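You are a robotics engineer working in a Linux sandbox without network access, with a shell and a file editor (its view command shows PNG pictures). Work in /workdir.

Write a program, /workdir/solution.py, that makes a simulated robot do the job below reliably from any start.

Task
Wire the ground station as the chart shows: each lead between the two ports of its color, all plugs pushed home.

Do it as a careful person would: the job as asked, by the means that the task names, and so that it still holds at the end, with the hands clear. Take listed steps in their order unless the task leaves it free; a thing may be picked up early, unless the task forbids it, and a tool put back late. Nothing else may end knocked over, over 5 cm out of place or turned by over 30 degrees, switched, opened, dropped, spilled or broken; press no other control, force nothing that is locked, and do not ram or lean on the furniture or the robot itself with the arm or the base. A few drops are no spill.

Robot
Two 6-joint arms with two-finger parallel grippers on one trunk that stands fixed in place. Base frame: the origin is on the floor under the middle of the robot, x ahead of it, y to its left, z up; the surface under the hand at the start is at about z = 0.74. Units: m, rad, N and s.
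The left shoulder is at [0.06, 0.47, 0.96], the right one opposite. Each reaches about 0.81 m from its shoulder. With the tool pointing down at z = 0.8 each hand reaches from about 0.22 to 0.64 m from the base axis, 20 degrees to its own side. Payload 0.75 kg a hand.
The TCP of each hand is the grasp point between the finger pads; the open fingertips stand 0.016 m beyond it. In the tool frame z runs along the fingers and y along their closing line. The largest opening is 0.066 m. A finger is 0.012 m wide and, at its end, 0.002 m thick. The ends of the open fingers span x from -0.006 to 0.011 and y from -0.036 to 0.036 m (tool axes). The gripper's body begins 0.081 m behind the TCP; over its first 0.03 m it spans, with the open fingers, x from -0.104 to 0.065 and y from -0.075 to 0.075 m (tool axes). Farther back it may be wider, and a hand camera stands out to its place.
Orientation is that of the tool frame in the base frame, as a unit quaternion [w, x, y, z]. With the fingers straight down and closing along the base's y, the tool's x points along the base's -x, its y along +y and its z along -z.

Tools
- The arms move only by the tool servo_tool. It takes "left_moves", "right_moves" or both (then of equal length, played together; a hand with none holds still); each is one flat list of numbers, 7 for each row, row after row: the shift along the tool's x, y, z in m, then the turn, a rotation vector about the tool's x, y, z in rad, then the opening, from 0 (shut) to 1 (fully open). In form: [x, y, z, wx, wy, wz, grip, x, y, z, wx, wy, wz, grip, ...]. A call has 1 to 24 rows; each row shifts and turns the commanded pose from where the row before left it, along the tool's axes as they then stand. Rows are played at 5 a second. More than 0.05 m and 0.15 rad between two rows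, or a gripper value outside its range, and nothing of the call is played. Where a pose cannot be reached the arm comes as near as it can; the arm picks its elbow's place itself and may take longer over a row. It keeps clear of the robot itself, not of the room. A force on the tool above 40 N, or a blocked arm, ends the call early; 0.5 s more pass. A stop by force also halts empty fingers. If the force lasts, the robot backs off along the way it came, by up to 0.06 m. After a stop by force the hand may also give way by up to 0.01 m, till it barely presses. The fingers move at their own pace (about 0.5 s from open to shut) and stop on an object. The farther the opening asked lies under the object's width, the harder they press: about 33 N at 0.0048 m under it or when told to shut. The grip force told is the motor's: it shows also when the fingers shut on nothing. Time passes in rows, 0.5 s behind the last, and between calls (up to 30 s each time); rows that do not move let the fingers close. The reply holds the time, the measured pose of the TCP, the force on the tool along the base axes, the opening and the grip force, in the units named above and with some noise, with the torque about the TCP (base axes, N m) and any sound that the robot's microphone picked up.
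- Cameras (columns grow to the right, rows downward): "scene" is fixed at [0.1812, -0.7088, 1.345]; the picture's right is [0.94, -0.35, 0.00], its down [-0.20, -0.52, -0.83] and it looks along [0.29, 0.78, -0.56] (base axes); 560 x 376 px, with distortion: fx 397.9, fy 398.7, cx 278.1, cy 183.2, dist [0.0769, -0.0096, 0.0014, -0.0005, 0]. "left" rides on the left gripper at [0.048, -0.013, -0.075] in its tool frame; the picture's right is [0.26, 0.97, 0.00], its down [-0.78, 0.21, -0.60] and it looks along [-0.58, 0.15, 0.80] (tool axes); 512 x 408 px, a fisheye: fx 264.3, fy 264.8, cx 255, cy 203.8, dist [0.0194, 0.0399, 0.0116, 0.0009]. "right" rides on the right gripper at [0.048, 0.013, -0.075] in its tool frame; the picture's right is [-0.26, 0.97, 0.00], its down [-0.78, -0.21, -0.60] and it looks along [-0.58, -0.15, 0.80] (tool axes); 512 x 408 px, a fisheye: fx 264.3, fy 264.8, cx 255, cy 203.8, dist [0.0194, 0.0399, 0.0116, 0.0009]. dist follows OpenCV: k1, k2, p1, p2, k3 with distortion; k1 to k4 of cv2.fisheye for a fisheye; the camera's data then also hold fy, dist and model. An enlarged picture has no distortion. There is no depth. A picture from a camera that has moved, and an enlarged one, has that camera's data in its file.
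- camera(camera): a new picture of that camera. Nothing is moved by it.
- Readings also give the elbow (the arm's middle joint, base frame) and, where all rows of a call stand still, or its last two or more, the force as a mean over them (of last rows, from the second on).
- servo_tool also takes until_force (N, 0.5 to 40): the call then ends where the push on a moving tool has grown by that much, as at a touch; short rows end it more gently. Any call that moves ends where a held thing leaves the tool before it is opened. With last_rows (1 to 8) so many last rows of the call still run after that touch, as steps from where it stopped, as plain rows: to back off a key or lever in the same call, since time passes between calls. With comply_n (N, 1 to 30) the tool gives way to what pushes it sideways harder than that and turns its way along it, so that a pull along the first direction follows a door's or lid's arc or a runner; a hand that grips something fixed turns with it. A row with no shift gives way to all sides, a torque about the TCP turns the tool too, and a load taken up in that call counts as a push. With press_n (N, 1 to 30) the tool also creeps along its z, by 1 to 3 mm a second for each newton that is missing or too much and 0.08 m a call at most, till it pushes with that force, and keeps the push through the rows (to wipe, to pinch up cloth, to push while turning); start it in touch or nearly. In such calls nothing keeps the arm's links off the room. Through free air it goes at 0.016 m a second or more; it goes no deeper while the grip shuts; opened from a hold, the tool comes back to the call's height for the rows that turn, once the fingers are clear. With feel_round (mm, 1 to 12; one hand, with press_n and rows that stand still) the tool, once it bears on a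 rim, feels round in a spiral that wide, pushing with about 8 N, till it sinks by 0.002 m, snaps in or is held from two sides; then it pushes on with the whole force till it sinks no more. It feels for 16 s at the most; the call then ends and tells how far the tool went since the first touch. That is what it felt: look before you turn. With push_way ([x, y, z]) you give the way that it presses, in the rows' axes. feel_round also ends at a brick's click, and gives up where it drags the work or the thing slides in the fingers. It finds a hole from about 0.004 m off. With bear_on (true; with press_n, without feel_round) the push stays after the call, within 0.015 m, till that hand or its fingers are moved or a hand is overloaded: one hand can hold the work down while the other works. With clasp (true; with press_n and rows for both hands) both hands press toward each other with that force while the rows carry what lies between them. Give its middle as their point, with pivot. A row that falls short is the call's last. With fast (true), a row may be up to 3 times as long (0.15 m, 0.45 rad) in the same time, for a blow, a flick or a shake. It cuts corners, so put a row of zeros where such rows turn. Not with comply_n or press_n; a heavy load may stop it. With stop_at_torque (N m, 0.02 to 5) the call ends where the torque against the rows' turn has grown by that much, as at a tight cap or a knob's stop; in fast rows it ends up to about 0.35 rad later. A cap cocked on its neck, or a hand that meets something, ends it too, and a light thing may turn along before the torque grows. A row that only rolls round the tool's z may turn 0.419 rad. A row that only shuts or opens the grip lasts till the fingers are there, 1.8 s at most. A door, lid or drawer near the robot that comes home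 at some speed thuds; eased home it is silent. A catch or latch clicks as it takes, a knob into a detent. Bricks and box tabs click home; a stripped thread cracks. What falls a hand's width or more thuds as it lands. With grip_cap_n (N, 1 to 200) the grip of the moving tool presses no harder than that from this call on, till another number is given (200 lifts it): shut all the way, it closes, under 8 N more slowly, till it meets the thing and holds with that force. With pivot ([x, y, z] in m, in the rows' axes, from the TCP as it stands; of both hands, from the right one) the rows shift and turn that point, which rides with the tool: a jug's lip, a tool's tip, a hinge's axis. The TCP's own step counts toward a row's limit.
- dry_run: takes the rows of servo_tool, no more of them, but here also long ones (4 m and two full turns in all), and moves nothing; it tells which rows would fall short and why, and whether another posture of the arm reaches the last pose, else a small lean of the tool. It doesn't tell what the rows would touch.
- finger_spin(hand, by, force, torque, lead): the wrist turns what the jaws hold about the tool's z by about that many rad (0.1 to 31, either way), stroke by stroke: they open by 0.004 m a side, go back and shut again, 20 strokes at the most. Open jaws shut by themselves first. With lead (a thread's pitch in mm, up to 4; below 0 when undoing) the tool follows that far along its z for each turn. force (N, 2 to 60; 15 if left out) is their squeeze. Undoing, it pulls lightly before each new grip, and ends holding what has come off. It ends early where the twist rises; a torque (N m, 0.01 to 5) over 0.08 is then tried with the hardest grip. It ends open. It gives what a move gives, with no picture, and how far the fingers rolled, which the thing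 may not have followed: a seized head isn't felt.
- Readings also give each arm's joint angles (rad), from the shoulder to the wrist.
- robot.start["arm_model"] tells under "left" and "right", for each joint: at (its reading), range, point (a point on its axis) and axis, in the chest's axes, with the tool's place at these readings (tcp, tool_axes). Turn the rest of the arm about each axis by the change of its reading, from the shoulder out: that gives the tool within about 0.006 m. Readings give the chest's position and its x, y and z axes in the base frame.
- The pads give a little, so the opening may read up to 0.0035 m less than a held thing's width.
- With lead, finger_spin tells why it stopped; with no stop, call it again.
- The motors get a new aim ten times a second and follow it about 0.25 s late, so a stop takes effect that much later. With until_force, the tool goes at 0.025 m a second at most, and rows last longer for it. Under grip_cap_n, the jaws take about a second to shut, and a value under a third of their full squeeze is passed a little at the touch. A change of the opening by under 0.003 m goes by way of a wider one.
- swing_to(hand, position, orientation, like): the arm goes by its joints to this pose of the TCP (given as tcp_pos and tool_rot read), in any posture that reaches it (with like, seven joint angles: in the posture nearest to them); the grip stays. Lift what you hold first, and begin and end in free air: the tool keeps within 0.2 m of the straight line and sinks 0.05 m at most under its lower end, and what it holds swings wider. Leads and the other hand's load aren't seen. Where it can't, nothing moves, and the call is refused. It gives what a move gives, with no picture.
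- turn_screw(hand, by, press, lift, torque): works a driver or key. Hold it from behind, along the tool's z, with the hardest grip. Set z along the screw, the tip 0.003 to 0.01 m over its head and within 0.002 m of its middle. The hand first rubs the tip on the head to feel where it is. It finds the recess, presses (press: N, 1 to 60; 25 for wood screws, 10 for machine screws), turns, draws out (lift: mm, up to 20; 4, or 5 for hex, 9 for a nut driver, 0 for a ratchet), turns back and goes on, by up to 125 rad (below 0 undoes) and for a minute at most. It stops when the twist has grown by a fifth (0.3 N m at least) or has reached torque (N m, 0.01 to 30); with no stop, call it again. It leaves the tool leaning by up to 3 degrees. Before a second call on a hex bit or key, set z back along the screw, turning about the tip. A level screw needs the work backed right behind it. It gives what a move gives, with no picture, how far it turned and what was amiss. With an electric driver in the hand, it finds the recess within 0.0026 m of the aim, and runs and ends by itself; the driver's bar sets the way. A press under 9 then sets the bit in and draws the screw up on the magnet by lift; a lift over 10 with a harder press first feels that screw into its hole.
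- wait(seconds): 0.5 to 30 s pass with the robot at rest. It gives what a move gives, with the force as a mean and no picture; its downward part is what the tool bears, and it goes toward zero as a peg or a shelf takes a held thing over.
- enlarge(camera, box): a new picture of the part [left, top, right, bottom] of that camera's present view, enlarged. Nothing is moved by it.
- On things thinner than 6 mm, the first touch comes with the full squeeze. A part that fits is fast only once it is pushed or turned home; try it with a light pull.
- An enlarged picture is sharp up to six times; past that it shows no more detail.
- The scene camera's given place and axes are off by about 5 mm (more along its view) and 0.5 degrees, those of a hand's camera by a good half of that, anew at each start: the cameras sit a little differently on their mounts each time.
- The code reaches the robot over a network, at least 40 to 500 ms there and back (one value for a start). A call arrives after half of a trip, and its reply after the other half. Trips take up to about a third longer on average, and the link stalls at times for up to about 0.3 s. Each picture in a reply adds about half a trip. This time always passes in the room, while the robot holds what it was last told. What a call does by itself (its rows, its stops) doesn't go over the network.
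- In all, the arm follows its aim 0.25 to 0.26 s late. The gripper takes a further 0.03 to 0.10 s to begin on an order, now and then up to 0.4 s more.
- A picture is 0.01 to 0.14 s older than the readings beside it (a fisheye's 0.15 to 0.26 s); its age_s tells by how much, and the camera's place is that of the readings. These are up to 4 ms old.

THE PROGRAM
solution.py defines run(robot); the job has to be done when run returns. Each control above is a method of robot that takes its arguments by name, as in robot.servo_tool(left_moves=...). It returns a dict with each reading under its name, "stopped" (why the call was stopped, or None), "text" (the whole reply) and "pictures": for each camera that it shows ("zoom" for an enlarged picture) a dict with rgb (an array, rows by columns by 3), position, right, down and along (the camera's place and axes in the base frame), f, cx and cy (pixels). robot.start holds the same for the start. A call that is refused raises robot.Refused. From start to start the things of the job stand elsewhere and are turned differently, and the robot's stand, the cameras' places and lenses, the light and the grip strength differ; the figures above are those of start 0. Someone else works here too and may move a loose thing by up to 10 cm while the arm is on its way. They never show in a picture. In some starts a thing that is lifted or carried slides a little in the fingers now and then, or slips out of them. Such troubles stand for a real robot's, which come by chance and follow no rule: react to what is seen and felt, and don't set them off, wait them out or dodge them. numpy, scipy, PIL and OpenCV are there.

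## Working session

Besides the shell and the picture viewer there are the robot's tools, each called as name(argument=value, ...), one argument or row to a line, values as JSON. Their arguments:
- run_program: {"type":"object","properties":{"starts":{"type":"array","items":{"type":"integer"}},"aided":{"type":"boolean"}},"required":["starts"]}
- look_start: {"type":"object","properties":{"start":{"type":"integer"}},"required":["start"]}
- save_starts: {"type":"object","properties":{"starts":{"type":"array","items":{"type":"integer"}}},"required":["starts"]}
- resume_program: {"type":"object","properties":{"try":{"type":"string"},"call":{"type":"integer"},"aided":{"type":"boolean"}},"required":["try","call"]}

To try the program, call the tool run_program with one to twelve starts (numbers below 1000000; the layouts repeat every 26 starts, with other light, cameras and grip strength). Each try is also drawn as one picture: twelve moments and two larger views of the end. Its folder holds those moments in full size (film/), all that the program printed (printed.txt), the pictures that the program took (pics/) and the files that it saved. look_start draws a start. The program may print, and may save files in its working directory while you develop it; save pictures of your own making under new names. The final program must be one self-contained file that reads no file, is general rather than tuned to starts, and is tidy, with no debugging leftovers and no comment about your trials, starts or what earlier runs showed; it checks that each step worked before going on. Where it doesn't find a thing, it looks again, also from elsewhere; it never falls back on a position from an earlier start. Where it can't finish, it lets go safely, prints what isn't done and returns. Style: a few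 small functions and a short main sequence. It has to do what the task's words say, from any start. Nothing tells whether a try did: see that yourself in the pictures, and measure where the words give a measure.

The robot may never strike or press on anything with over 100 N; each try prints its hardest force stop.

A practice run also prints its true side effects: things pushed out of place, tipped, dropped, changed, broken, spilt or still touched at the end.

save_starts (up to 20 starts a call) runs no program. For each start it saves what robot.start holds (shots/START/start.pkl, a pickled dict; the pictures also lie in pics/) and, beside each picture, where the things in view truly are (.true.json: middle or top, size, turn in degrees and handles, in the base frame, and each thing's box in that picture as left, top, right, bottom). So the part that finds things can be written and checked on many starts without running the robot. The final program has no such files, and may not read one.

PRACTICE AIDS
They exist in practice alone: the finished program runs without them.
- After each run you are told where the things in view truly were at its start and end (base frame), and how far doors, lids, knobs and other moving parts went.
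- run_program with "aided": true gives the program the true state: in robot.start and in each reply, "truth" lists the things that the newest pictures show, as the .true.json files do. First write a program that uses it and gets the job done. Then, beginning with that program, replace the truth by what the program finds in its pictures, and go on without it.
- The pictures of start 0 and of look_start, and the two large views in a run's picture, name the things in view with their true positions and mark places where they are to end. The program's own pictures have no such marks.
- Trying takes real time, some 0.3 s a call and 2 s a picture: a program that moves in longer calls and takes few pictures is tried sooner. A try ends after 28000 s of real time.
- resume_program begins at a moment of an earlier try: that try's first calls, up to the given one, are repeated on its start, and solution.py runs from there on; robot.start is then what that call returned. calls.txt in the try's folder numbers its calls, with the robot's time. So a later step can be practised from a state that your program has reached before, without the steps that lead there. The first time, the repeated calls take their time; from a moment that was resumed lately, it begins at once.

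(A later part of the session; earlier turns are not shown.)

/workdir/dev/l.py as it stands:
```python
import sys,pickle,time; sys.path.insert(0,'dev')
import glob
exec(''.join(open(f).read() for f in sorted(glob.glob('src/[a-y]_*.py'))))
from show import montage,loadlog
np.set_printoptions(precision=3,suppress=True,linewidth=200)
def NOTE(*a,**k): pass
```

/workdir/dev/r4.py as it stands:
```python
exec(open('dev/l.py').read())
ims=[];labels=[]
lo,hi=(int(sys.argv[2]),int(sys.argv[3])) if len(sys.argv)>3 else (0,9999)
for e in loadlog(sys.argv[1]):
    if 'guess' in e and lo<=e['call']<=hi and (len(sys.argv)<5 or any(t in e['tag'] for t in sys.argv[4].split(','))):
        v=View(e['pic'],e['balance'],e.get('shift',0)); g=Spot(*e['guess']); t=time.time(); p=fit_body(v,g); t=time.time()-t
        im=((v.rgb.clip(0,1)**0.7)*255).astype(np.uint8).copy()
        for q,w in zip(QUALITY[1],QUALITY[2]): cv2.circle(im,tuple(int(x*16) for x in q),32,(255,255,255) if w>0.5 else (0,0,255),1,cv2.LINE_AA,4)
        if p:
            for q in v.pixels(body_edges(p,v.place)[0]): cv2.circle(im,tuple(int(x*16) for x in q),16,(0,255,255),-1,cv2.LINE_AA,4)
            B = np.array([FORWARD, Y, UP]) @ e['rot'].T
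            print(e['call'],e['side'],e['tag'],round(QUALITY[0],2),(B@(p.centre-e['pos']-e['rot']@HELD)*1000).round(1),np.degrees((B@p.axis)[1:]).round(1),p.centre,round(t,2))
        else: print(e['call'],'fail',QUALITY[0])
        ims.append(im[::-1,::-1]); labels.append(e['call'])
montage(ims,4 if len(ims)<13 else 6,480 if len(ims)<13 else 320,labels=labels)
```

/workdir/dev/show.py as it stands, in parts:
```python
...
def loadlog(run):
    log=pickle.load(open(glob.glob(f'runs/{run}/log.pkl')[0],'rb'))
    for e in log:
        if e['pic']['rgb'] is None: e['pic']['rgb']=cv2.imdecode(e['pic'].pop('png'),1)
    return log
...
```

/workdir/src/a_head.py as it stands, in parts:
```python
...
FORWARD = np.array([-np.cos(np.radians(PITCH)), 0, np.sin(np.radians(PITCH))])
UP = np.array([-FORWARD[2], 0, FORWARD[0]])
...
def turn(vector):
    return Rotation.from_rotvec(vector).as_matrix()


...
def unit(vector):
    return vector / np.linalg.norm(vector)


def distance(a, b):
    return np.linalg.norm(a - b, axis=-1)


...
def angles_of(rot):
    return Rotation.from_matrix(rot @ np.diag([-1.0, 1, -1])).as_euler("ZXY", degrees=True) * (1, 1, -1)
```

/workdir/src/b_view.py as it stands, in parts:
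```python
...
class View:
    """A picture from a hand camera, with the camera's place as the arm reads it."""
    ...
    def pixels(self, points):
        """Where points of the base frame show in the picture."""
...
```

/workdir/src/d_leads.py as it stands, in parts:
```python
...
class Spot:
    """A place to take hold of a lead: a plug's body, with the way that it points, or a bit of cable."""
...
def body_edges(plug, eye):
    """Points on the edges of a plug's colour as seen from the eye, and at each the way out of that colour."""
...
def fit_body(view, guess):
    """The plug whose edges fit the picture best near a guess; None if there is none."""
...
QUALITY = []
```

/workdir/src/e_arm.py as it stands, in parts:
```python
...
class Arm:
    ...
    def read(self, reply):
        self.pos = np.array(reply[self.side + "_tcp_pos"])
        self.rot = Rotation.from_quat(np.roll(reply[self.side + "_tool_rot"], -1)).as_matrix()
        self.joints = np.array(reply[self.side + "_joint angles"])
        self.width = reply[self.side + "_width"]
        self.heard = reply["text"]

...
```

```bash
cd /workdir; cat runs/015_start8/printed.txt | cut -c1-170 | head -120
```

```text
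   3 tips scores=[93.6 94.9]
   3 mount error=[-0.1 0.4 2.4]
   9 tips scores=[68.7 73.2]
   9 mount error=[-3.0 -5.3 4.7]
  90 handle colour=yellow at=[0.441 -0.288 0.747] port=RECORDERIN arm=right
  96   fit q=0.80 tool=[6.0 0.2 -40.6] yaw_pitch=[-1.9 5.9] w=25.90 true=([0.451, -0.288, 0.746], -173.0, 90)
  99   fit q=0.84 tool=[-0.8 1.7 -13.6] yaw_pitch=[-0.1 -1.8] w=25.90 true=([0.451, -0.288, 0.746], -173.0, 90)
 106   down at=[-1.0 0.9 2.6] turn=[-0.1 -0.1 -0.2] F=[-3.1 -0.9 3.5]
 108   shut at=[-1.2 0.4 2.4] turn=[-0.4 -0.1 -0.2] w=10.80
 111   fit q=0.75 tool=[2.1 -0.7 -2.9] yaw_pitch=[1.0 1.2] w=10.80 true=([0.446, -0.271, 0.783], -167.0, 92)
 119   fit q=0.80 tool=[2.6 0.1 -2.6] yaw_pitch=[0.2 0.8] w=10.80 true=([0.489, -0.036, 0.782], -92.0, 89)
 119 line score=0.86 turn=[0.0 2.2 -1.2] off=[-2.5 1.1 0.3] hole=[0.0 0.6 -1.4]
 121 before err=[-3.9 -0.1 0.2] F[-2.8 -3.0 1.4] w10.8  true [0.499, -0.04, 0.782] -100.0 87
 122 in err=[2.3 3.7 -1.1] F[-6.2 -3.9 1.8] w10.8  true [0.505, -0.036, 0.781] -101.0 87
 123 felt err=[3.7 1.9 -0.5] F[-14.2 -5.3 -1.7] w10.8  true [0.506, -0.039, 0.781] -106.0 84 | 
 124 push err=[3.7 4.0 -2.2] F[-18.7 -3.0 4.0] w10.8  true [0.506, -0.037, 0.779] -106.0 85
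 125 push err=[3.7 4.5 -2.8] F[-18.1 -3.4 3.6] w10.8  true [0.506, -0.036, 0.779] -103.0 87
 126 push err=[3.6 4.6 -3.3] F[-19.6 -3.9 2.2] w10.8  true [0.506, -0.036, 0.779] -101.0 87
 127 push err=[3.8 4.4 -4.8] F[-19.0 -2.4 1.5] w10.8  true [0.506, -0.036, 0.777] -94.0 89
 128 push err=[3.7 4.4 -4.8] F[-17.9 -1.9 -1.0] w10.8  true [0.506, -0.036, 0.777] -94.0 89
 129 push err=[3.7 4.3 -4.8] F[-18.9 -3.1 -1.6] w10.8  true [0.506, -0.036, 0.777] -93.0 89
 130 push err=[3.7 4.3 -4.8] F[-18.6 -1.6 -2.0] w10.8  true [0.506, -0.036, 0.777] -93.0 89
 131 push err=[3.8 4.3 -4.8] F[-21.4 -3.4 -1.5] w10.8  true [0.506, -0.036, 0.777] -93.0 89
 132 push err=[3.8 4.3 -4.8] F[-20.8 -4.2 -1.8] w10.8  true [0.506, -0.036, 0.777] -93.0 89
 133 push err=[3.8 4.3 -4.8] F[-21.4 -5.1 -1.3] w10.8  true [0.506, -0.036, 0.777] -94.0 89
 134 push err=[3.8 4.4 -4.7] F[-21.9 -5.6 -1.4] w10.8  true [0.506, -0.036, 0.778] -94.0 89
 135 push err=[3.9 4.3 -4.6] F[-24.5 -7.7 -1.9] w10.8  true [0.506, -0.036, 0.778] -95.0 89
 136 push err=[4.3 4.4 -3.9] F[-26.2 -6.0 -4.1] w10.8  true [0.506, -0.036, 0.778] -99.0 88
 137 push err=[4.4 4.5 -3.7] F[-25.9 -8.0 -3.7] w10.8  true [0.506, -0.036, 0.778] -100.0 87
the yellow plug did not snap into RECORDER IN
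 167 handle colour=yellow at=[0.392 0.276 0.747] port=RECEIVERAV arm=left
 173   fit q=0.76 tool=[14.2 8.1 -46.2] yaw_pitch=[-1.3 1.6] w=25.90 true=([0.398, 0.293, 0.746], 145.0, 90)
 177   fit q=0.76 tool=[1.1 2.3 -14.5] yaw_pitch=[0.7 -1.3] w=25.90 true=([0.398, 0.293, 0.746], 145.0, 90)
 180   down at=[0.8 -0.5 2.7] turn=[-0.4 -0.3 0.1] F=[-3.8 -1.7 7.1]
 182   shut at=[0.5 -2.1 2.4] turn=[-0.3 -0.6 -0.2] w=10.80
 185   fit q=0.73 tool=[1.1 0.6 -1.7] yaw_pitch=[-0.7 2.8] w=10.80 true=([0.385, 0.286, 0.784], 145.0, 92)
 192   fit q=0.75 tool=[-0.1 0.6 -1.8] yaw_pitch=[-0.7 2.1] w=10.80 true=([0.483, 0.207, 0.78], 88.0, 89)
 192 line score=0.97 turn=[-0.0 2.9 2.2] off=[0.7 -1.6 2.2] hole=[0.0 -0.6 1.4]
 195   fit q=0.75 tool=[0.1 0.8 -2.3] yaw_pitch=[-0.7 2.2] w=10.80 true=([0.484, 0.205, 0.781], 89.0, 86)
 195 line score=0.96 turn=[-0.0 -0.1 -0.2] off=[-1.1 -0.3 1.7] hole=[0.0 -1.2 1.8]
 197 before err=[-3.9 -0.3 0.3] F[-2.6 1.3 0.9] w10.8  true [0.495, 0.209, 0.783] 89.0 86
 198 in err=[6.7 1.4 -1.1] F[-2.1 2.4 0.0] w10.8  true [0.505, 0.21, 0.782] 88.0 86
 199 push err=[8.0 1.1 -1.2] F[-2.5 1.1 0.5] w10.8  true [0.507, 0.21, 0.782] 88.0 86
 200 push err=[9.2 1.2 -1.2] F[-3.5 2.3 3.1] w10.8  true [0.508, 0.21, 0.782] 89.0 86
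 201 push err=[10.4 0.9 -1.3] F[-4.5 2.7 2.2] w10.8  true [0.509, 0.21, 0.782] 89.0 86
 202 push err=[11.7 1.1 -0.8] F[-5.4 2.5 2.7] w10.8  true [0.51, 0.21, 0.782] 88.0 86
 203 push err=[13.7 1.0 -1.1] F[-7.7 3.9 4.6] w10.8  true [0.512, 0.21, 0.782] 88.0 86
 204 push err=[13.8 1.0 -1.2] F[-10.3 3.5 6.1] w10.8  true [0.512, 0.21, 0.781] 89.0 86
 205 push err=[14.5 0.9 -1.6] F[-12.1 5.4 6.3] w10.8  true [0.513, 0.21, 0.781] 89.0 87
 206 push err=[15.4 1.1 -2.0] F[-12.6 6.0 6.3] w10.8  true [0.514, 0.21, 0.781] 90.0 87
 207 push err=[16.1 0.6 -2.2] F[-13.1 6.1 6.4] w10.8  true [0.514, 0.209, 0.781] 90.0 87
 208 push err=[17.0 0.9 -2.2] F[-13.8 5.2 4.9] w10.8  true [0.515, 0.21, 0.781] 90.0 88
 209 push err=[20.0 1.0 -2.2] F[-10.9 4.0 4.9] w10.8 snap true [0.518, 0.21, 0.781] 90.0 88
 210 push err=[20.5 1.0 -2.2] F[-14.5 5.9 4.9] w10.8  true [0.519, 0.21, 0.781] 90.0 88
 240 handle colour=yellow at=[0.447 -0.081 0.747] port=RECORDERIN arm=right
 246   fit failed q=0.36
the yellow plug did not show from close by
 273 handle colour=red at=[0.342 -0.126 0.746] port=POWERA arm=left
 279   fit q=0.84 tool=[-11.7 -6.7 -29.2] yaw_pitch=[-1.3 7.3] w=25.90 true=([0.348, -0.122, 0.746], -172.0, 90)
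 285   fit q=0.84 tool=[-0.7 4.9 -13.1] yaw_pitch=[0.5 -0.5] w=25.90 true=([0.348, -0.122, 0.746], -172.0, 90)
 289   down at=[1.1 1.4 2.9] turn=[-0.3 -0.7 -0.3] F=[-1.0 4.8 2.6]
 290   down at=[2.8 2.0 2.6] turn=[-0.6 -0.9 -0.2] F=[-2.1 5.9 5.1]
 292   shut at=[3.8 0.5 2.5] turn=[-0.6 -0.8 -0.4] w=10.80
 295   fit q=0.75 tool=[-2.9 -0.7 -3.1] yaw_pitch=[-1.0 3.0] w=10.80 true=([0.338, -0.099, 0.776], -169.0, 92)
 303   fit q=0.78 tool=[-2.6 0.8 -3.0] yaw_pitch=[-0.9 2.9] w=10.80 true=([0.482, 0.111, 0.778], -93.0, 90)
 303 line score=0.94 turn=[-0.0 3.1 1.3] off=[3.5 -0.1 5.6] hole=[0.0 -0.4 2.8]
 306   fit q=0.75 tool=[-2.5 0.7 -2.9] yaw_pitch=[-0.7 2.9] w=10.80 true=([0.485, 0.112, 0.784], -98.0, 86)
 306 line score=0.94 turn=[-0.0 -0.0 -0.3] off=[-0.5 -0.8 0.6] hole=[0.0 -1.0 4.0]
 311 before err=[-3.7 -0.2 1.0] F[2.0 -2.2 -2.1] w10.8  true [0.497, 0.115, 0.784] -99.0 86
 312 in err=[6.9 -0.4 0.4] F[-1.8 2.6 0.8] w10.8  true [0.507, 0.115, 0.784] -99.0 86
 313 push err=[7.8 -0.6 -0.2] F[-2.3 2.0 0.2] w10.8  true [0.508, 0.114, 0.783] -99.0 86
 314 push err=[8.5 0.3 -1.2] F[-4.0 3.7 2.1] w10.8  true [0.509, 0.115, 0.782] -102.0 85
 315 push err=[10.0 0.0 -1.0] F[-7.0 5.4 3.3] w10.8  true [0.51, 0.115, 0.782] -102.0 84
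 316 push err=[10.5 0.0 -1.2] F[-7.8 7.1 2.9] w10.8  true [0.511, 0.115, 0.782] -102.0 84
 317 push err=[11.6 0.1 -1.1] F[-9.9 6.5 4.1] w10.8  true [0.511, 0.115, 0.782] -102.0 84
 318 push err=[12.6 0.1 -1.4] F[-11.5 7.4 4.9] w10.8  true [0.512, 0.115, 0.782] -102.0 85
 319 push err=[12.7 0.2 -1.4] F[-12.7 8.6 5.1] w10.8  true [0.513, 0.115, 0.782] -102.0 85
 320 push err=[12.8 0.2 -1.4] F[-14.6 8.5 5.3] w10.8  true [0.513, 0.115, 0.782] -102.0 85
 321 push err=[13.0 0.3 -1.4] F[-14.7 9.1 4.6] w10.8  true [0.513, 0.115, 0.782] -102.0 85
 322 push err=[16.7 0.4 -1.4] F[-13.7 8.5 3.5] w10.8 snap true [0.516, 0.115, 0.782] -101.0 85
 323 push err=[16.9 0.3 -1.4] F[-17.7 11.8 5.1] w10.8  true [0.516, 0.115, 0.782] -102.0 85
 353 handle colour=blue at=[0.329 0.231 0.746] port=POWERB arm=left
 359   fit q=0.87 tool=[13.0 1.4 -37.9] yaw_pitch=[0.8 0.2] w=25.90 true=([0.334, 0.248, 0.746], 177.0, 90)
 366   fit q=0.80 tool=[0.8 -0.8 -14.7] yaw_pitch=[0.1 0.5] w=25.90 true=([0.334, 0.248, 0.746], 177.0, 90)
 369   down at=[-0.2 -1.4 1.6] turn=[-0.2 0.2 0.1] F=[-3.7 2.9 7.5]
 370   down at=[-0.2 -1.5 1.5] turn=[-0.2 0.1 0.1] F=[-4.4 2.0 11.7]
 372   shut at=[-0.9 -2.5 1.3] turn=[-0.1 -0.1 -0.1] w=10.80
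 375   fit q=0.69 tool=[3.9 -0.1 -1.7] yaw_pitch=[0.4 2.2] w=10.80 true=([0.335, 0.236, 0.782], -175.0, 93)
 382   fit q=0.76 tool=[2.2 0.6 -0.9] yaw_pitch=[-0.1 5.0] w=10.80 true=([0.488, 0.053, 0.779], 93.0, 92)
 382 line score=0.94 turn=[-0.1 5.3 0.3] off=[-1.5 -2.2 4.2] hole=[-0.0 -1.2 2.2]
 386   fit q=0.71 tool=[1.6 0.4 -1.2] yaw_pitch=[-0.0 4.8] w=10.80 true=([0.484, 0.051, 0.782], 81.0, 86)
 386 line score=0.94 turn=[0.0 -0.3 0.2] off=[1.0 -0.4 1.2] hole=[-0.0 -2.0 3.0]
 391 before err=[-2.6 -1.1 2.0] F[-2.0 1.6 1.0] w10.8  true [0.499, 0.054, 0.785] 81.0 86
 392 in err=[6.8 0.4 -0.9] F[-2.9 2.9 0.3] w10.8  true [0.508, 0.055, 0.782] 80.0 86
 393 push err=[8.9 0.3 -1.0] F[-2.5 3.1 0.7] w10.8  true [0.51, 0.055, 0.782] 81.0 86
 394 push err=[9.0 0.4 -1.1] F[-7.8 5.1 2.5] w10.8  true [0.51, 0.055, 0.782] 81.0 86
 395 push err=[9.6 0.3 -1.1] F[-7.9 8.4 4.4] w10.8  true [0.511, 0.055, 0.781] 81.0 86
 396 push err=[10.4 0.1 -1.3] F[-10.8 8.9 5.0] w10.8  true [0.511, 0.055, 0.782] 81.0 86
 397 push err=[10.9 0.1 -1.2] F[-12.3 10.8 6.4] w10.8  true [0.512, 0.055, 0.782] 81.0 86
 398 push err=[11.6 0.1 -1.3] F[-14.1 11.2 7.5] w10.8  true [0.513, 0.055, 0.781] 81.0 86
 399 push err=[15.3 0.4 -1.6] F[-8.7 5.6 2.4] w10.8 snap true [0.516, 0.055, 0.781] 83.0 87
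 400 push err=[15.6 0.5 -1.7] F[-11.7 8.7 5.3] w10.8  true [0.516, 0.055, 0.781] 83.0 87
 430 handle colour=blue at=[0.321 -0.297 0.746] port=MONITORDC arm=right
 436   fit q=0.82 tool=[-9.6 -30.0 -37.0] yaw_pitch=[4.9 5.0] w=25.90 true=([0.329, -0.296, 0.746], -175.0, 90)
 443   fit q=0.82 tool=[-1.6 -3.4 -17.6] yaw_pitch=[0.0 1.3] w=25.90 true=([0.329, -0.296, 0.746], -175.0, 90)
 447   down at=[1.7 4.0 2.0] turn=[0.1 -0.3 -0.7] F=[-0.9 1.2 9.2]
 449   shut at=[1.9 0.9 2.0] turn=[-0.3 -0.1 -0.9] w=10.80
 452   fit q=0.75 tool=[-0.3 -0.7 -2.4] yaw_pitch=[1.0 0.0] w=10.80 true=([0.325, -0.284, 0.785], -174.0, 91)
 462   fit q=0.71 tool=[0.2 -0.3 -1.8] yaw_pitch=[0.2 0.0] w=10.80 true=([0.486, -0.206, 0.78], -92.0, 88)
 462 line score=0.90 turn=[-0.0 0.8 -0.4] off=[2.3 -0.6 0.1] hole=[0.0 2.0 -1.4]
 466 before err=[-3.9 0.5 -0.2] F[2.8 1.2 -2.2] w10.8  true [0.501, -0.211, 0.781] -95.0 87
 467 in err=[4.8 1.1 1.2] F[-6.9 -2.8 4.2] w10.8  true [0.51, -0.21, 0.782] -98.0 85
 468 push err=[5.5 0.9 0.9] F[-8.6 -2.2 5.1] w10.8  true [0.511, -0.21, 0.782] -98.0 85
 469 push err=[5.8 1.0 0.9] F[-9.8 -4.6 5.4] w10.8  true [0.511, -0.21, 0.782] -99.0 85
 470 push err=[7.1 1.4 0.8] F[-12.2 -4.6 6.3] w10.8  true [0.512, -0.21, 0.782] -98.0 85
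 471 push err=[8.0 1.3 0.8] F[-12.5 -4.9 6.3] w10.8  true [0.513, -0.21, 0.782] -98.0 85
 472 push err=[9.7 1.4 0.4] F[-11.4 -4.5 6.9] w10.8  true [0.515, -0.21, 0.782] -98.0 85
 473 push err=[11.0 1.2 0.4] F[-11.1 -2.9 5.6] w10.8 snap true [0.516, -0.21, 0.781] -98.0 85
 474 push err=[11.3 1.4 0.3] F[-15.1 -4.8 6.7] w10.8  true [0.516, -0.21, 0.781] -98.0 85
 504 handle colour=red at=[0.275 0.310 0.746] port=RECEIVERDC arm=left
```

View /workdir/runs/015_start8/film.png

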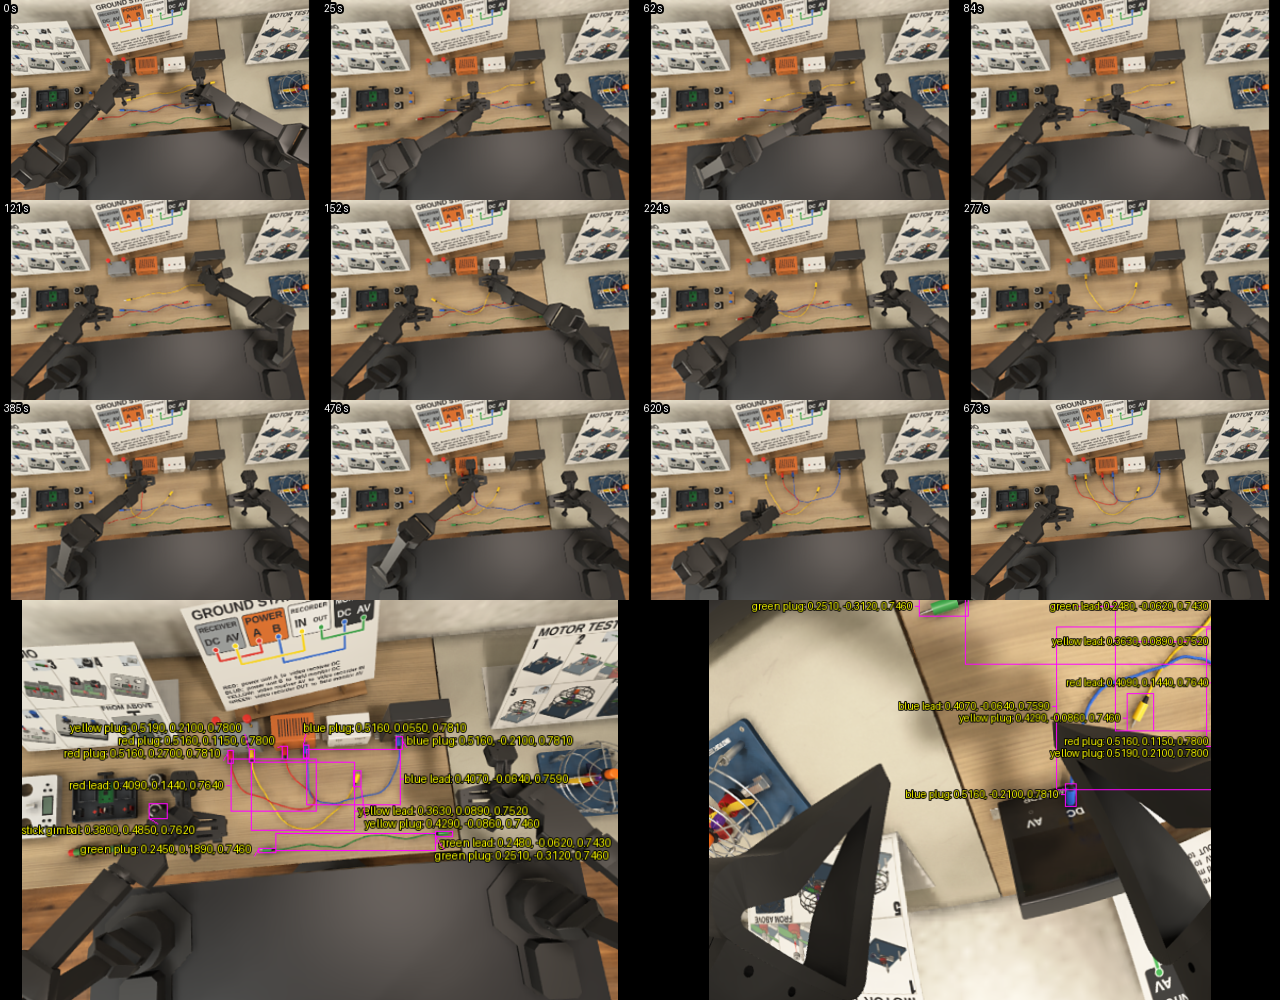

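```bash
cd /workdir; cat > dev/c1.py <<'E'
exec(open('dev/l.py').read())
log=[e for e in loadlog('015_start8') if 'guess' in e and e['fit']]
data=[]
for e in log:
    v=View(e['pic'],e['balance'],e['shift']); p=fit_body(v,Spot(e['guess'][0],*e['fit']))
    pts,ways=body_edges(p,v.place); out=v.pixels(pts+0.001*ways)-v.pixels(pts); out/=np.linalg.norm(out,axis=1,keepdims=True)*(v.focal[0]*0.001/distance(p.centre,v.place))
    data.append((e,v,p,QUALITY[1].copy(),QUALITY[2].copy(),out))
def model(centre,axis,eye,R,front,rear,rb,boot):
    side = unit(np.cross(axis, eye - centre))
    angles = np.linspace(0, np.pi, 15)[:, None]
    arc = np.cos(angles) * side + np.sin(angles) * np.cross(side, axis)
    flank, sides = np.linspace(-0.8, 0.8, 6)[:, None] * 0.0126*axis, np.tile(side, (6, 1))
    ways = np.r_[arc, -arc, sides, -sides]
    body = np.r_[np.tile(front*axis, (15, 1)), np.tile(-rear*axis, (15, 1)), flank, flank] + R * ways
    return centre+np.r_[body, rb*arc[1:-1]-boot*axis]
def solve(shape,sel):
    tot=[];poses=[]
    for e,v,p,edges,w,out in sel:
        side=unit(np.cross(Z,p.axis)); up=np.cross(p.axis,side)
        def f(c): return w*((v.pixels(model(p.centre+c[:3],turn(c[3]*side+c[4]*up)@p.axis,v.place,*shape))-edges)*out).sum(1)
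        r=least_squares(f,np.zeros(5),loss='cauchy',f_scale=0.15,x_scale=(0.01,0.01,0.01,0.5,0.5)); tot.append(r.cost); poses.append((*r.x[:3]@e['rot']@np.array([FORWARD,Y,UP]).T*1000,-np.degrees(r.x[3])))
    return np.mean(tot),np.mean(poses,0),np.std(poses,0)
free=[d for d in data if d[0]['tag']=='pick_up']; held=[d for d in data if d[0]['tag']!='pick_up']
for half in (12.2,12.6,13.0,13.3):
  for rb,boot in ((4.3,13),(4.0,13),(4.15,13),(4.0,12.5),(4.3,13.5)):
    sh=np.array([6.435,half,half,rb,boot])/1000
    print(half,rb,boot,*['%.4f %s'%solve(sh,s)[:2] for s in (free,held)])
E
python3 dev/c1.py; python3 dev/r4.py 015_start8 90 250
```

```text
12.2 4.3 13 0.3265 [-0.673 -0.032  0.719  0.217] 0.4208 [-1.117 -0.105  0.708 -0.099]
12.2 4.0 13 0.2337 [-1.008 -0.077  1.085 -0.86 ] 0.3493 [-1.706 -0.162  1.156 -1.235]
12.2 4.15 13 0.2759 [-0.795 -0.051  0.864 -0.269] 0.3789 [-1.385 -0.133  0.914 -0.643]
12.2 4.0 12.5 0.2384 [-0.748 -0.044  0.739  0.528] 0.3427 [-1.264 -0.113  0.798 -0.221]
12.2 4.3 13.5 0.3269 [-0.972 -0.071  1.09  -1.13 ] 0.4339 [-1.585 -0.156  1.077 -1.109]
12.6 4.3 13 0.3383 [ 0.001 -0.    -0.001  0.001] 0.4117 [ 0.003  0.    -0.002  0.   ]
12.6 4.0 13 0.2379 [-0.429 -0.053  0.462 -1.191] 0.3369 [-0.771 -0.071  0.554 -1.221]
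12.6 4.15 13 0.2831 [-0.154 -0.02   0.172 -0.504] 0.3657 [-0.356 -0.033  0.258 -0.586]
12.6 4.0 12.5 0.2593 [-0.162 -0.029  0.091  0.205] 0.3495 [-0.234 -0.014  0.143 -0.184]
12.6 4.3 13.5 0.3239 [-0.313 -0.027  0.397 -1.36 ] 0.4118 [-0.593 -0.06   0.441 -1.061]
13.0 4.3 13 0.3929 [ 0.686  0.036 -0.732 -0.185] 0.4185 [ 1.287  0.126 -0.807  0.16 ]
13.0 4.0 13 0.2879 [ 0.166 -0.033 -0.203 -1.408] 0.3520 [ 0.275  0.029 -0.107 -1.173]
13.0 4.15 13 0.3343 [ 0.539  0.004 -0.563 -0.676] 0.3739 [ 0.818  0.082 -0.481 -0.477]
13.0 4.0 12.5 0.3226 [ 0.36  -0.004 -0.522 -0.091] 0.3820 [ 0.907  0.097 -0.575 -0.11 ]
13.0 4.3 13.5 0.3646 [ 0.4    0.005 -0.348 -1.51 ] 0.4098 [ 0.562  0.05  -0.287 -0.946]
13.3 4.3 13 0.4496 [ 1.111  0.058 -1.221 -0.356] 0.4293 [ 2.325  0.247 -1.458  0.3  ]
13.3 4.0 13 0.3465 [ 0.483 -0.023 -0.601 -1.638] 0.3785 [ 1.12   0.115 -0.639 -1.121]
13.3 4.15 13 0.3912 [ 0.88   0.016 -0.975 -0.963] 0.3908 [ 1.747  0.179 -1.064 -0.386]
13.3 4.0 12.5 0.3846 [ 0.538 -0.01  -0.825 -0.415] 0.4170 [ 1.765  0.194 -1.119 -0.06 ]
13.3 4.3 13.5 0.4181 [ 0.87   0.021 -0.851 -1.705] 0.4171 [ 1.524  0.148 -0.889 -0.826]
96 right pick_up 0.8 [  6.    0.2 -40.6] [-1.9  5.9] [ 0.449 -0.292  0.743] 0.07
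99 right pick_up 0.84 [ -0.8   1.7 -13.6] [-0.1 -1.8] [ 0.449 -0.291  0.745] 0.07
111 right held_plug 0.75 [ 2.1 -0.7 -2.9] [1.  1.2] [ 0.444 -0.276  0.781] 0.07
119 right line_up 0.8 [ 2.6  0.1 -2.6] [0.2 0.8] [ 0.493 -0.042  0.779] 0.07
173 left pick_up 0.76 [ 14.2   8.1 -46.2] [-1.3  1.6] [0.389 0.292 0.737] 0.09
177 left pick_up 0.76 [  1.1   2.3 -14.5] [ 0.7 -1.3] [0.389 0.293 0.74 ] 0.07
185 left held_plug 0.73 [ 1.1  0.6 -1.7] [-0.7  2.8] [0.377 0.287 0.778] 0.07
192 left line_up 0.75 [-0.1  0.6 -1.8] [-0.7  2.1] [0.477 0.206 0.777] 0.08
195 left line_up 0.75 [ 0.1  0.8 -2.3] [-0.7  2.2] [0.478 0.205 0.777] 0.07
246 fail 0.36363636363636365
```

View /workdir/v/g.png

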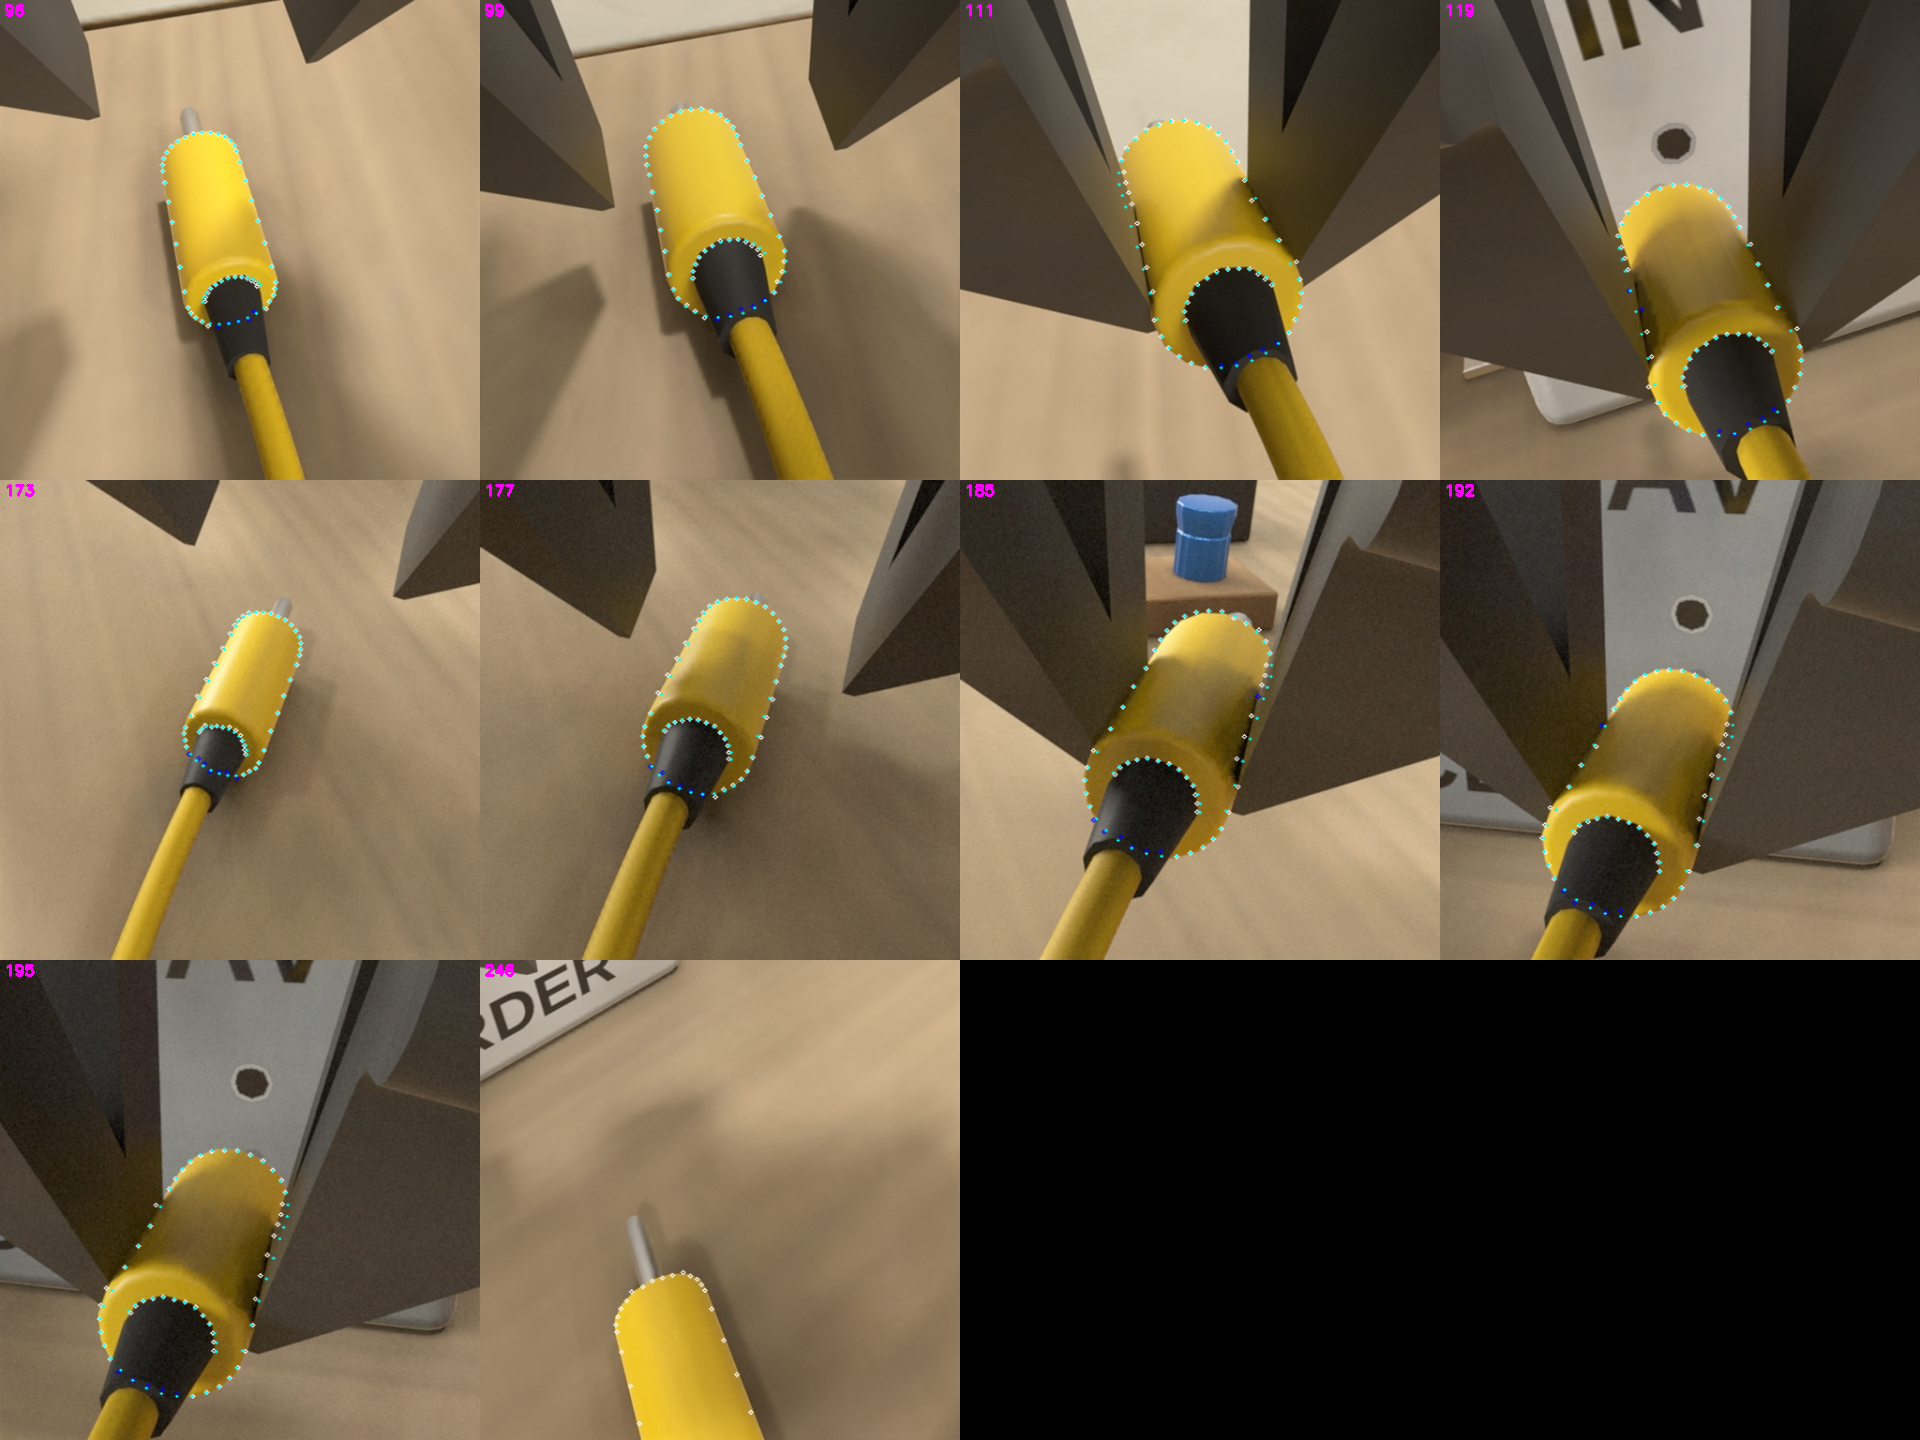

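```bash
cd /workdir; python3 - <<'E'
s=open('dev/c1.py').read()
s=s[:s.index('for half in')]+'''for half in (12.2,12.4,12.6):
  for rb,boot in ((3.9,13),(3.8,13),(3.7,13),(3.6,13),(3.8,13.5),(3.8,12.5)):
    sh=np.array([6.435,half,half,rb,boot])/1000
    print(half,rb,boot,*['%.4f %s'%solve(sh,s)[:2] for s in (free,held)])
for e in loadlog('015_start8'):
    if 215<e['call']<260: print(e['call'],e['tag'],e['pos'],angles_of(e['rot']),[(t['centre'],t['yaw']) for t in e['truth'] if t['name']=='yellow plug'])
'''
open('dev/c1.py','w').write(s)
E
python3 dev/c1.py; python3 dev/show.py 4 480 015_start8 228 260
```

```text
12.2 3.9 13 0.2178 [-1.204 -0.099  1.288 -1.363] 0.3458 [-1.978 -0.188  1.352 -1.67 ]
12.2 3.8 13 0.2175 [-1.386 -0.115  1.476 -1.819] 0.3613 [-2.264 -0.216  1.556 -2.114]
12.2 3.7 13 0.2357 [-1.552 -0.131  1.653 -2.265] 0.3919 [-2.501 -0.24   1.732 -2.524]
12.2 3.6 13 0.2677 [-1.667 -0.145  1.786 -2.654] 0.4293 [-2.681 -0.259  1.874 -2.886]
12.2 3.8 13.5 0.2264 [-1.61  -0.145  1.792 -3.068] 0.3733 [-2.67  -0.26   1.891 -3.04 ]
12.2 3.8 12.5 0.2209 [-1.158 -0.086  1.154 -0.479] 0.3605 [-1.816 -0.168  1.195 -1.122]
12.4 3.9 13 0.2129 [-0.939 -0.082  0.997 -1.523] 0.3382 [-1.537 -0.146  1.066 -1.673]
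12.4 3.8 13 0.2124 [-1.152 -0.1    1.21  -1.995] 0.3554 [-1.818 -0.174  1.268 -2.111]
12.4 3.7 13 0.2299 [-1.337 -0.117  1.404 -2.457] 0.3854 [-2.049 -0.198  1.44  -2.509]
12.4 3.6 13 0.2601 [-1.462 -0.131  1.547 -2.854] 0.4206 [-2.232 -0.217  1.583 -2.867]
12.4 3.8 13.5 0.2125 [-1.398 -0.126  1.548 -3.247] 0.3599 [-2.265 -0.222  1.626 -3.045]
12.4 3.8 12.5 0.2258 [-0.91  -0.078  0.87  -0.65 ] 0.3629 [-1.337 -0.123  0.888 -1.114]
12.6 3.9 13 0.2211 [-0.654 -0.073  0.683 -1.649] 0.3375 [-1.076 -0.102  0.77  -1.669]
12.6 3.8 13 0.2205 [-0.903 -0.094  0.928 -2.144] 0.3556 [-1.351 -0.13   0.969 -2.099]
12.6 3.7 13 0.2368 [-1.113 -0.111  1.144 -2.623] 0.3844 [-1.574 -0.154  1.137 -2.488]
12.6 3.6 13 0.2647 [-1.257 -0.126  1.304 -3.032] 0.4171 [-1.761 -0.173  1.282 -2.842]
12.6 3.8 13.5 0.2101 [-1.164 -0.114  1.284 -3.399] 0.3527 [-1.828 -0.181  1.344 -3.038]
12.6 3.8 12.5 0.2440 [-0.677 -0.077  0.593 -0.814] 0.3720 [-0.83  -0.074  0.567 -1.095]
219 loose_plugs [0.287 0.251 0.971] [ 0.114 -0.344  0.343] [([0.519, 0.21, 0.78], 91.0), ([0.456, -0.076, 0.746], 74.0)]
222 loose_plugs [0.35  0.265 0.972] [-0.174 -0.439 15.175] [([0.519, 0.21, 0.78], 91.0), ([0.456, -0.076, 0.746], 74.0)]
225 loose_plugs [0.31  0.081 0.97 ] [-0.098  0.349  5.501] [([0.519, 0.21, 0.78], 91.0), ([0.456, -0.076, 0.746], 74.0)]
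231 loose_plugs [ 0.307 -0.271  0.971] [-2.256  1.547  2.837] [([0.519, 0.21, 0.78], 91.0), ([0.456, -0.076, 0.746], 74.0)]
234 loose_plugs [ 0.366 -0.288  0.974] [-1.829  1.674 17.579] [([0.519, 0.21, 0.78], 91.0), ([0.456, -0.076, 0.746], 74.0)]
237 loose_plugs [ 0.334 -0.101  0.979] [-1.967  1.406  8.237] [([0.519, 0.21, 0.78], 91.0), ([0.456, -0.076, 0.746], 74.0)]
243 hover [ 0.423 -0.084  0.857] [-20.289   2.064  32.337] [([0.519, 0.21, 0.78], 91.0), ([0.456, -0.076, 0.746], 74.0)]
246 pick_up [ 0.482 -0.099  0.806] [-21.912   2.228  31.972] [([0.519, 0.21, 0.78], 91.0), ([0.456, -0.076, 0.746], 74.0)]
252 loose_plugs [0.289 0.251 0.971] [-0.23  -0.229  0.23 ] [([0.519, 0.21, 0.78], 91.0), ([0.456, -0.076, 0.746], 74.0)]
255 loose_plugs [0.348 0.265 0.969] [-0.326  0.158 14.931] [([0.519, 0.21, 0.78], 91.0), ([0.456, -0.076, 0.746], 74.0)]
258 loose_plugs [0.312 0.081 0.97 ] [-0.212  0.354  5.501] [([0.519, 0.21, 0.78], 91.0), ([0.456, -0.076, 0.746], 74.0)]
```

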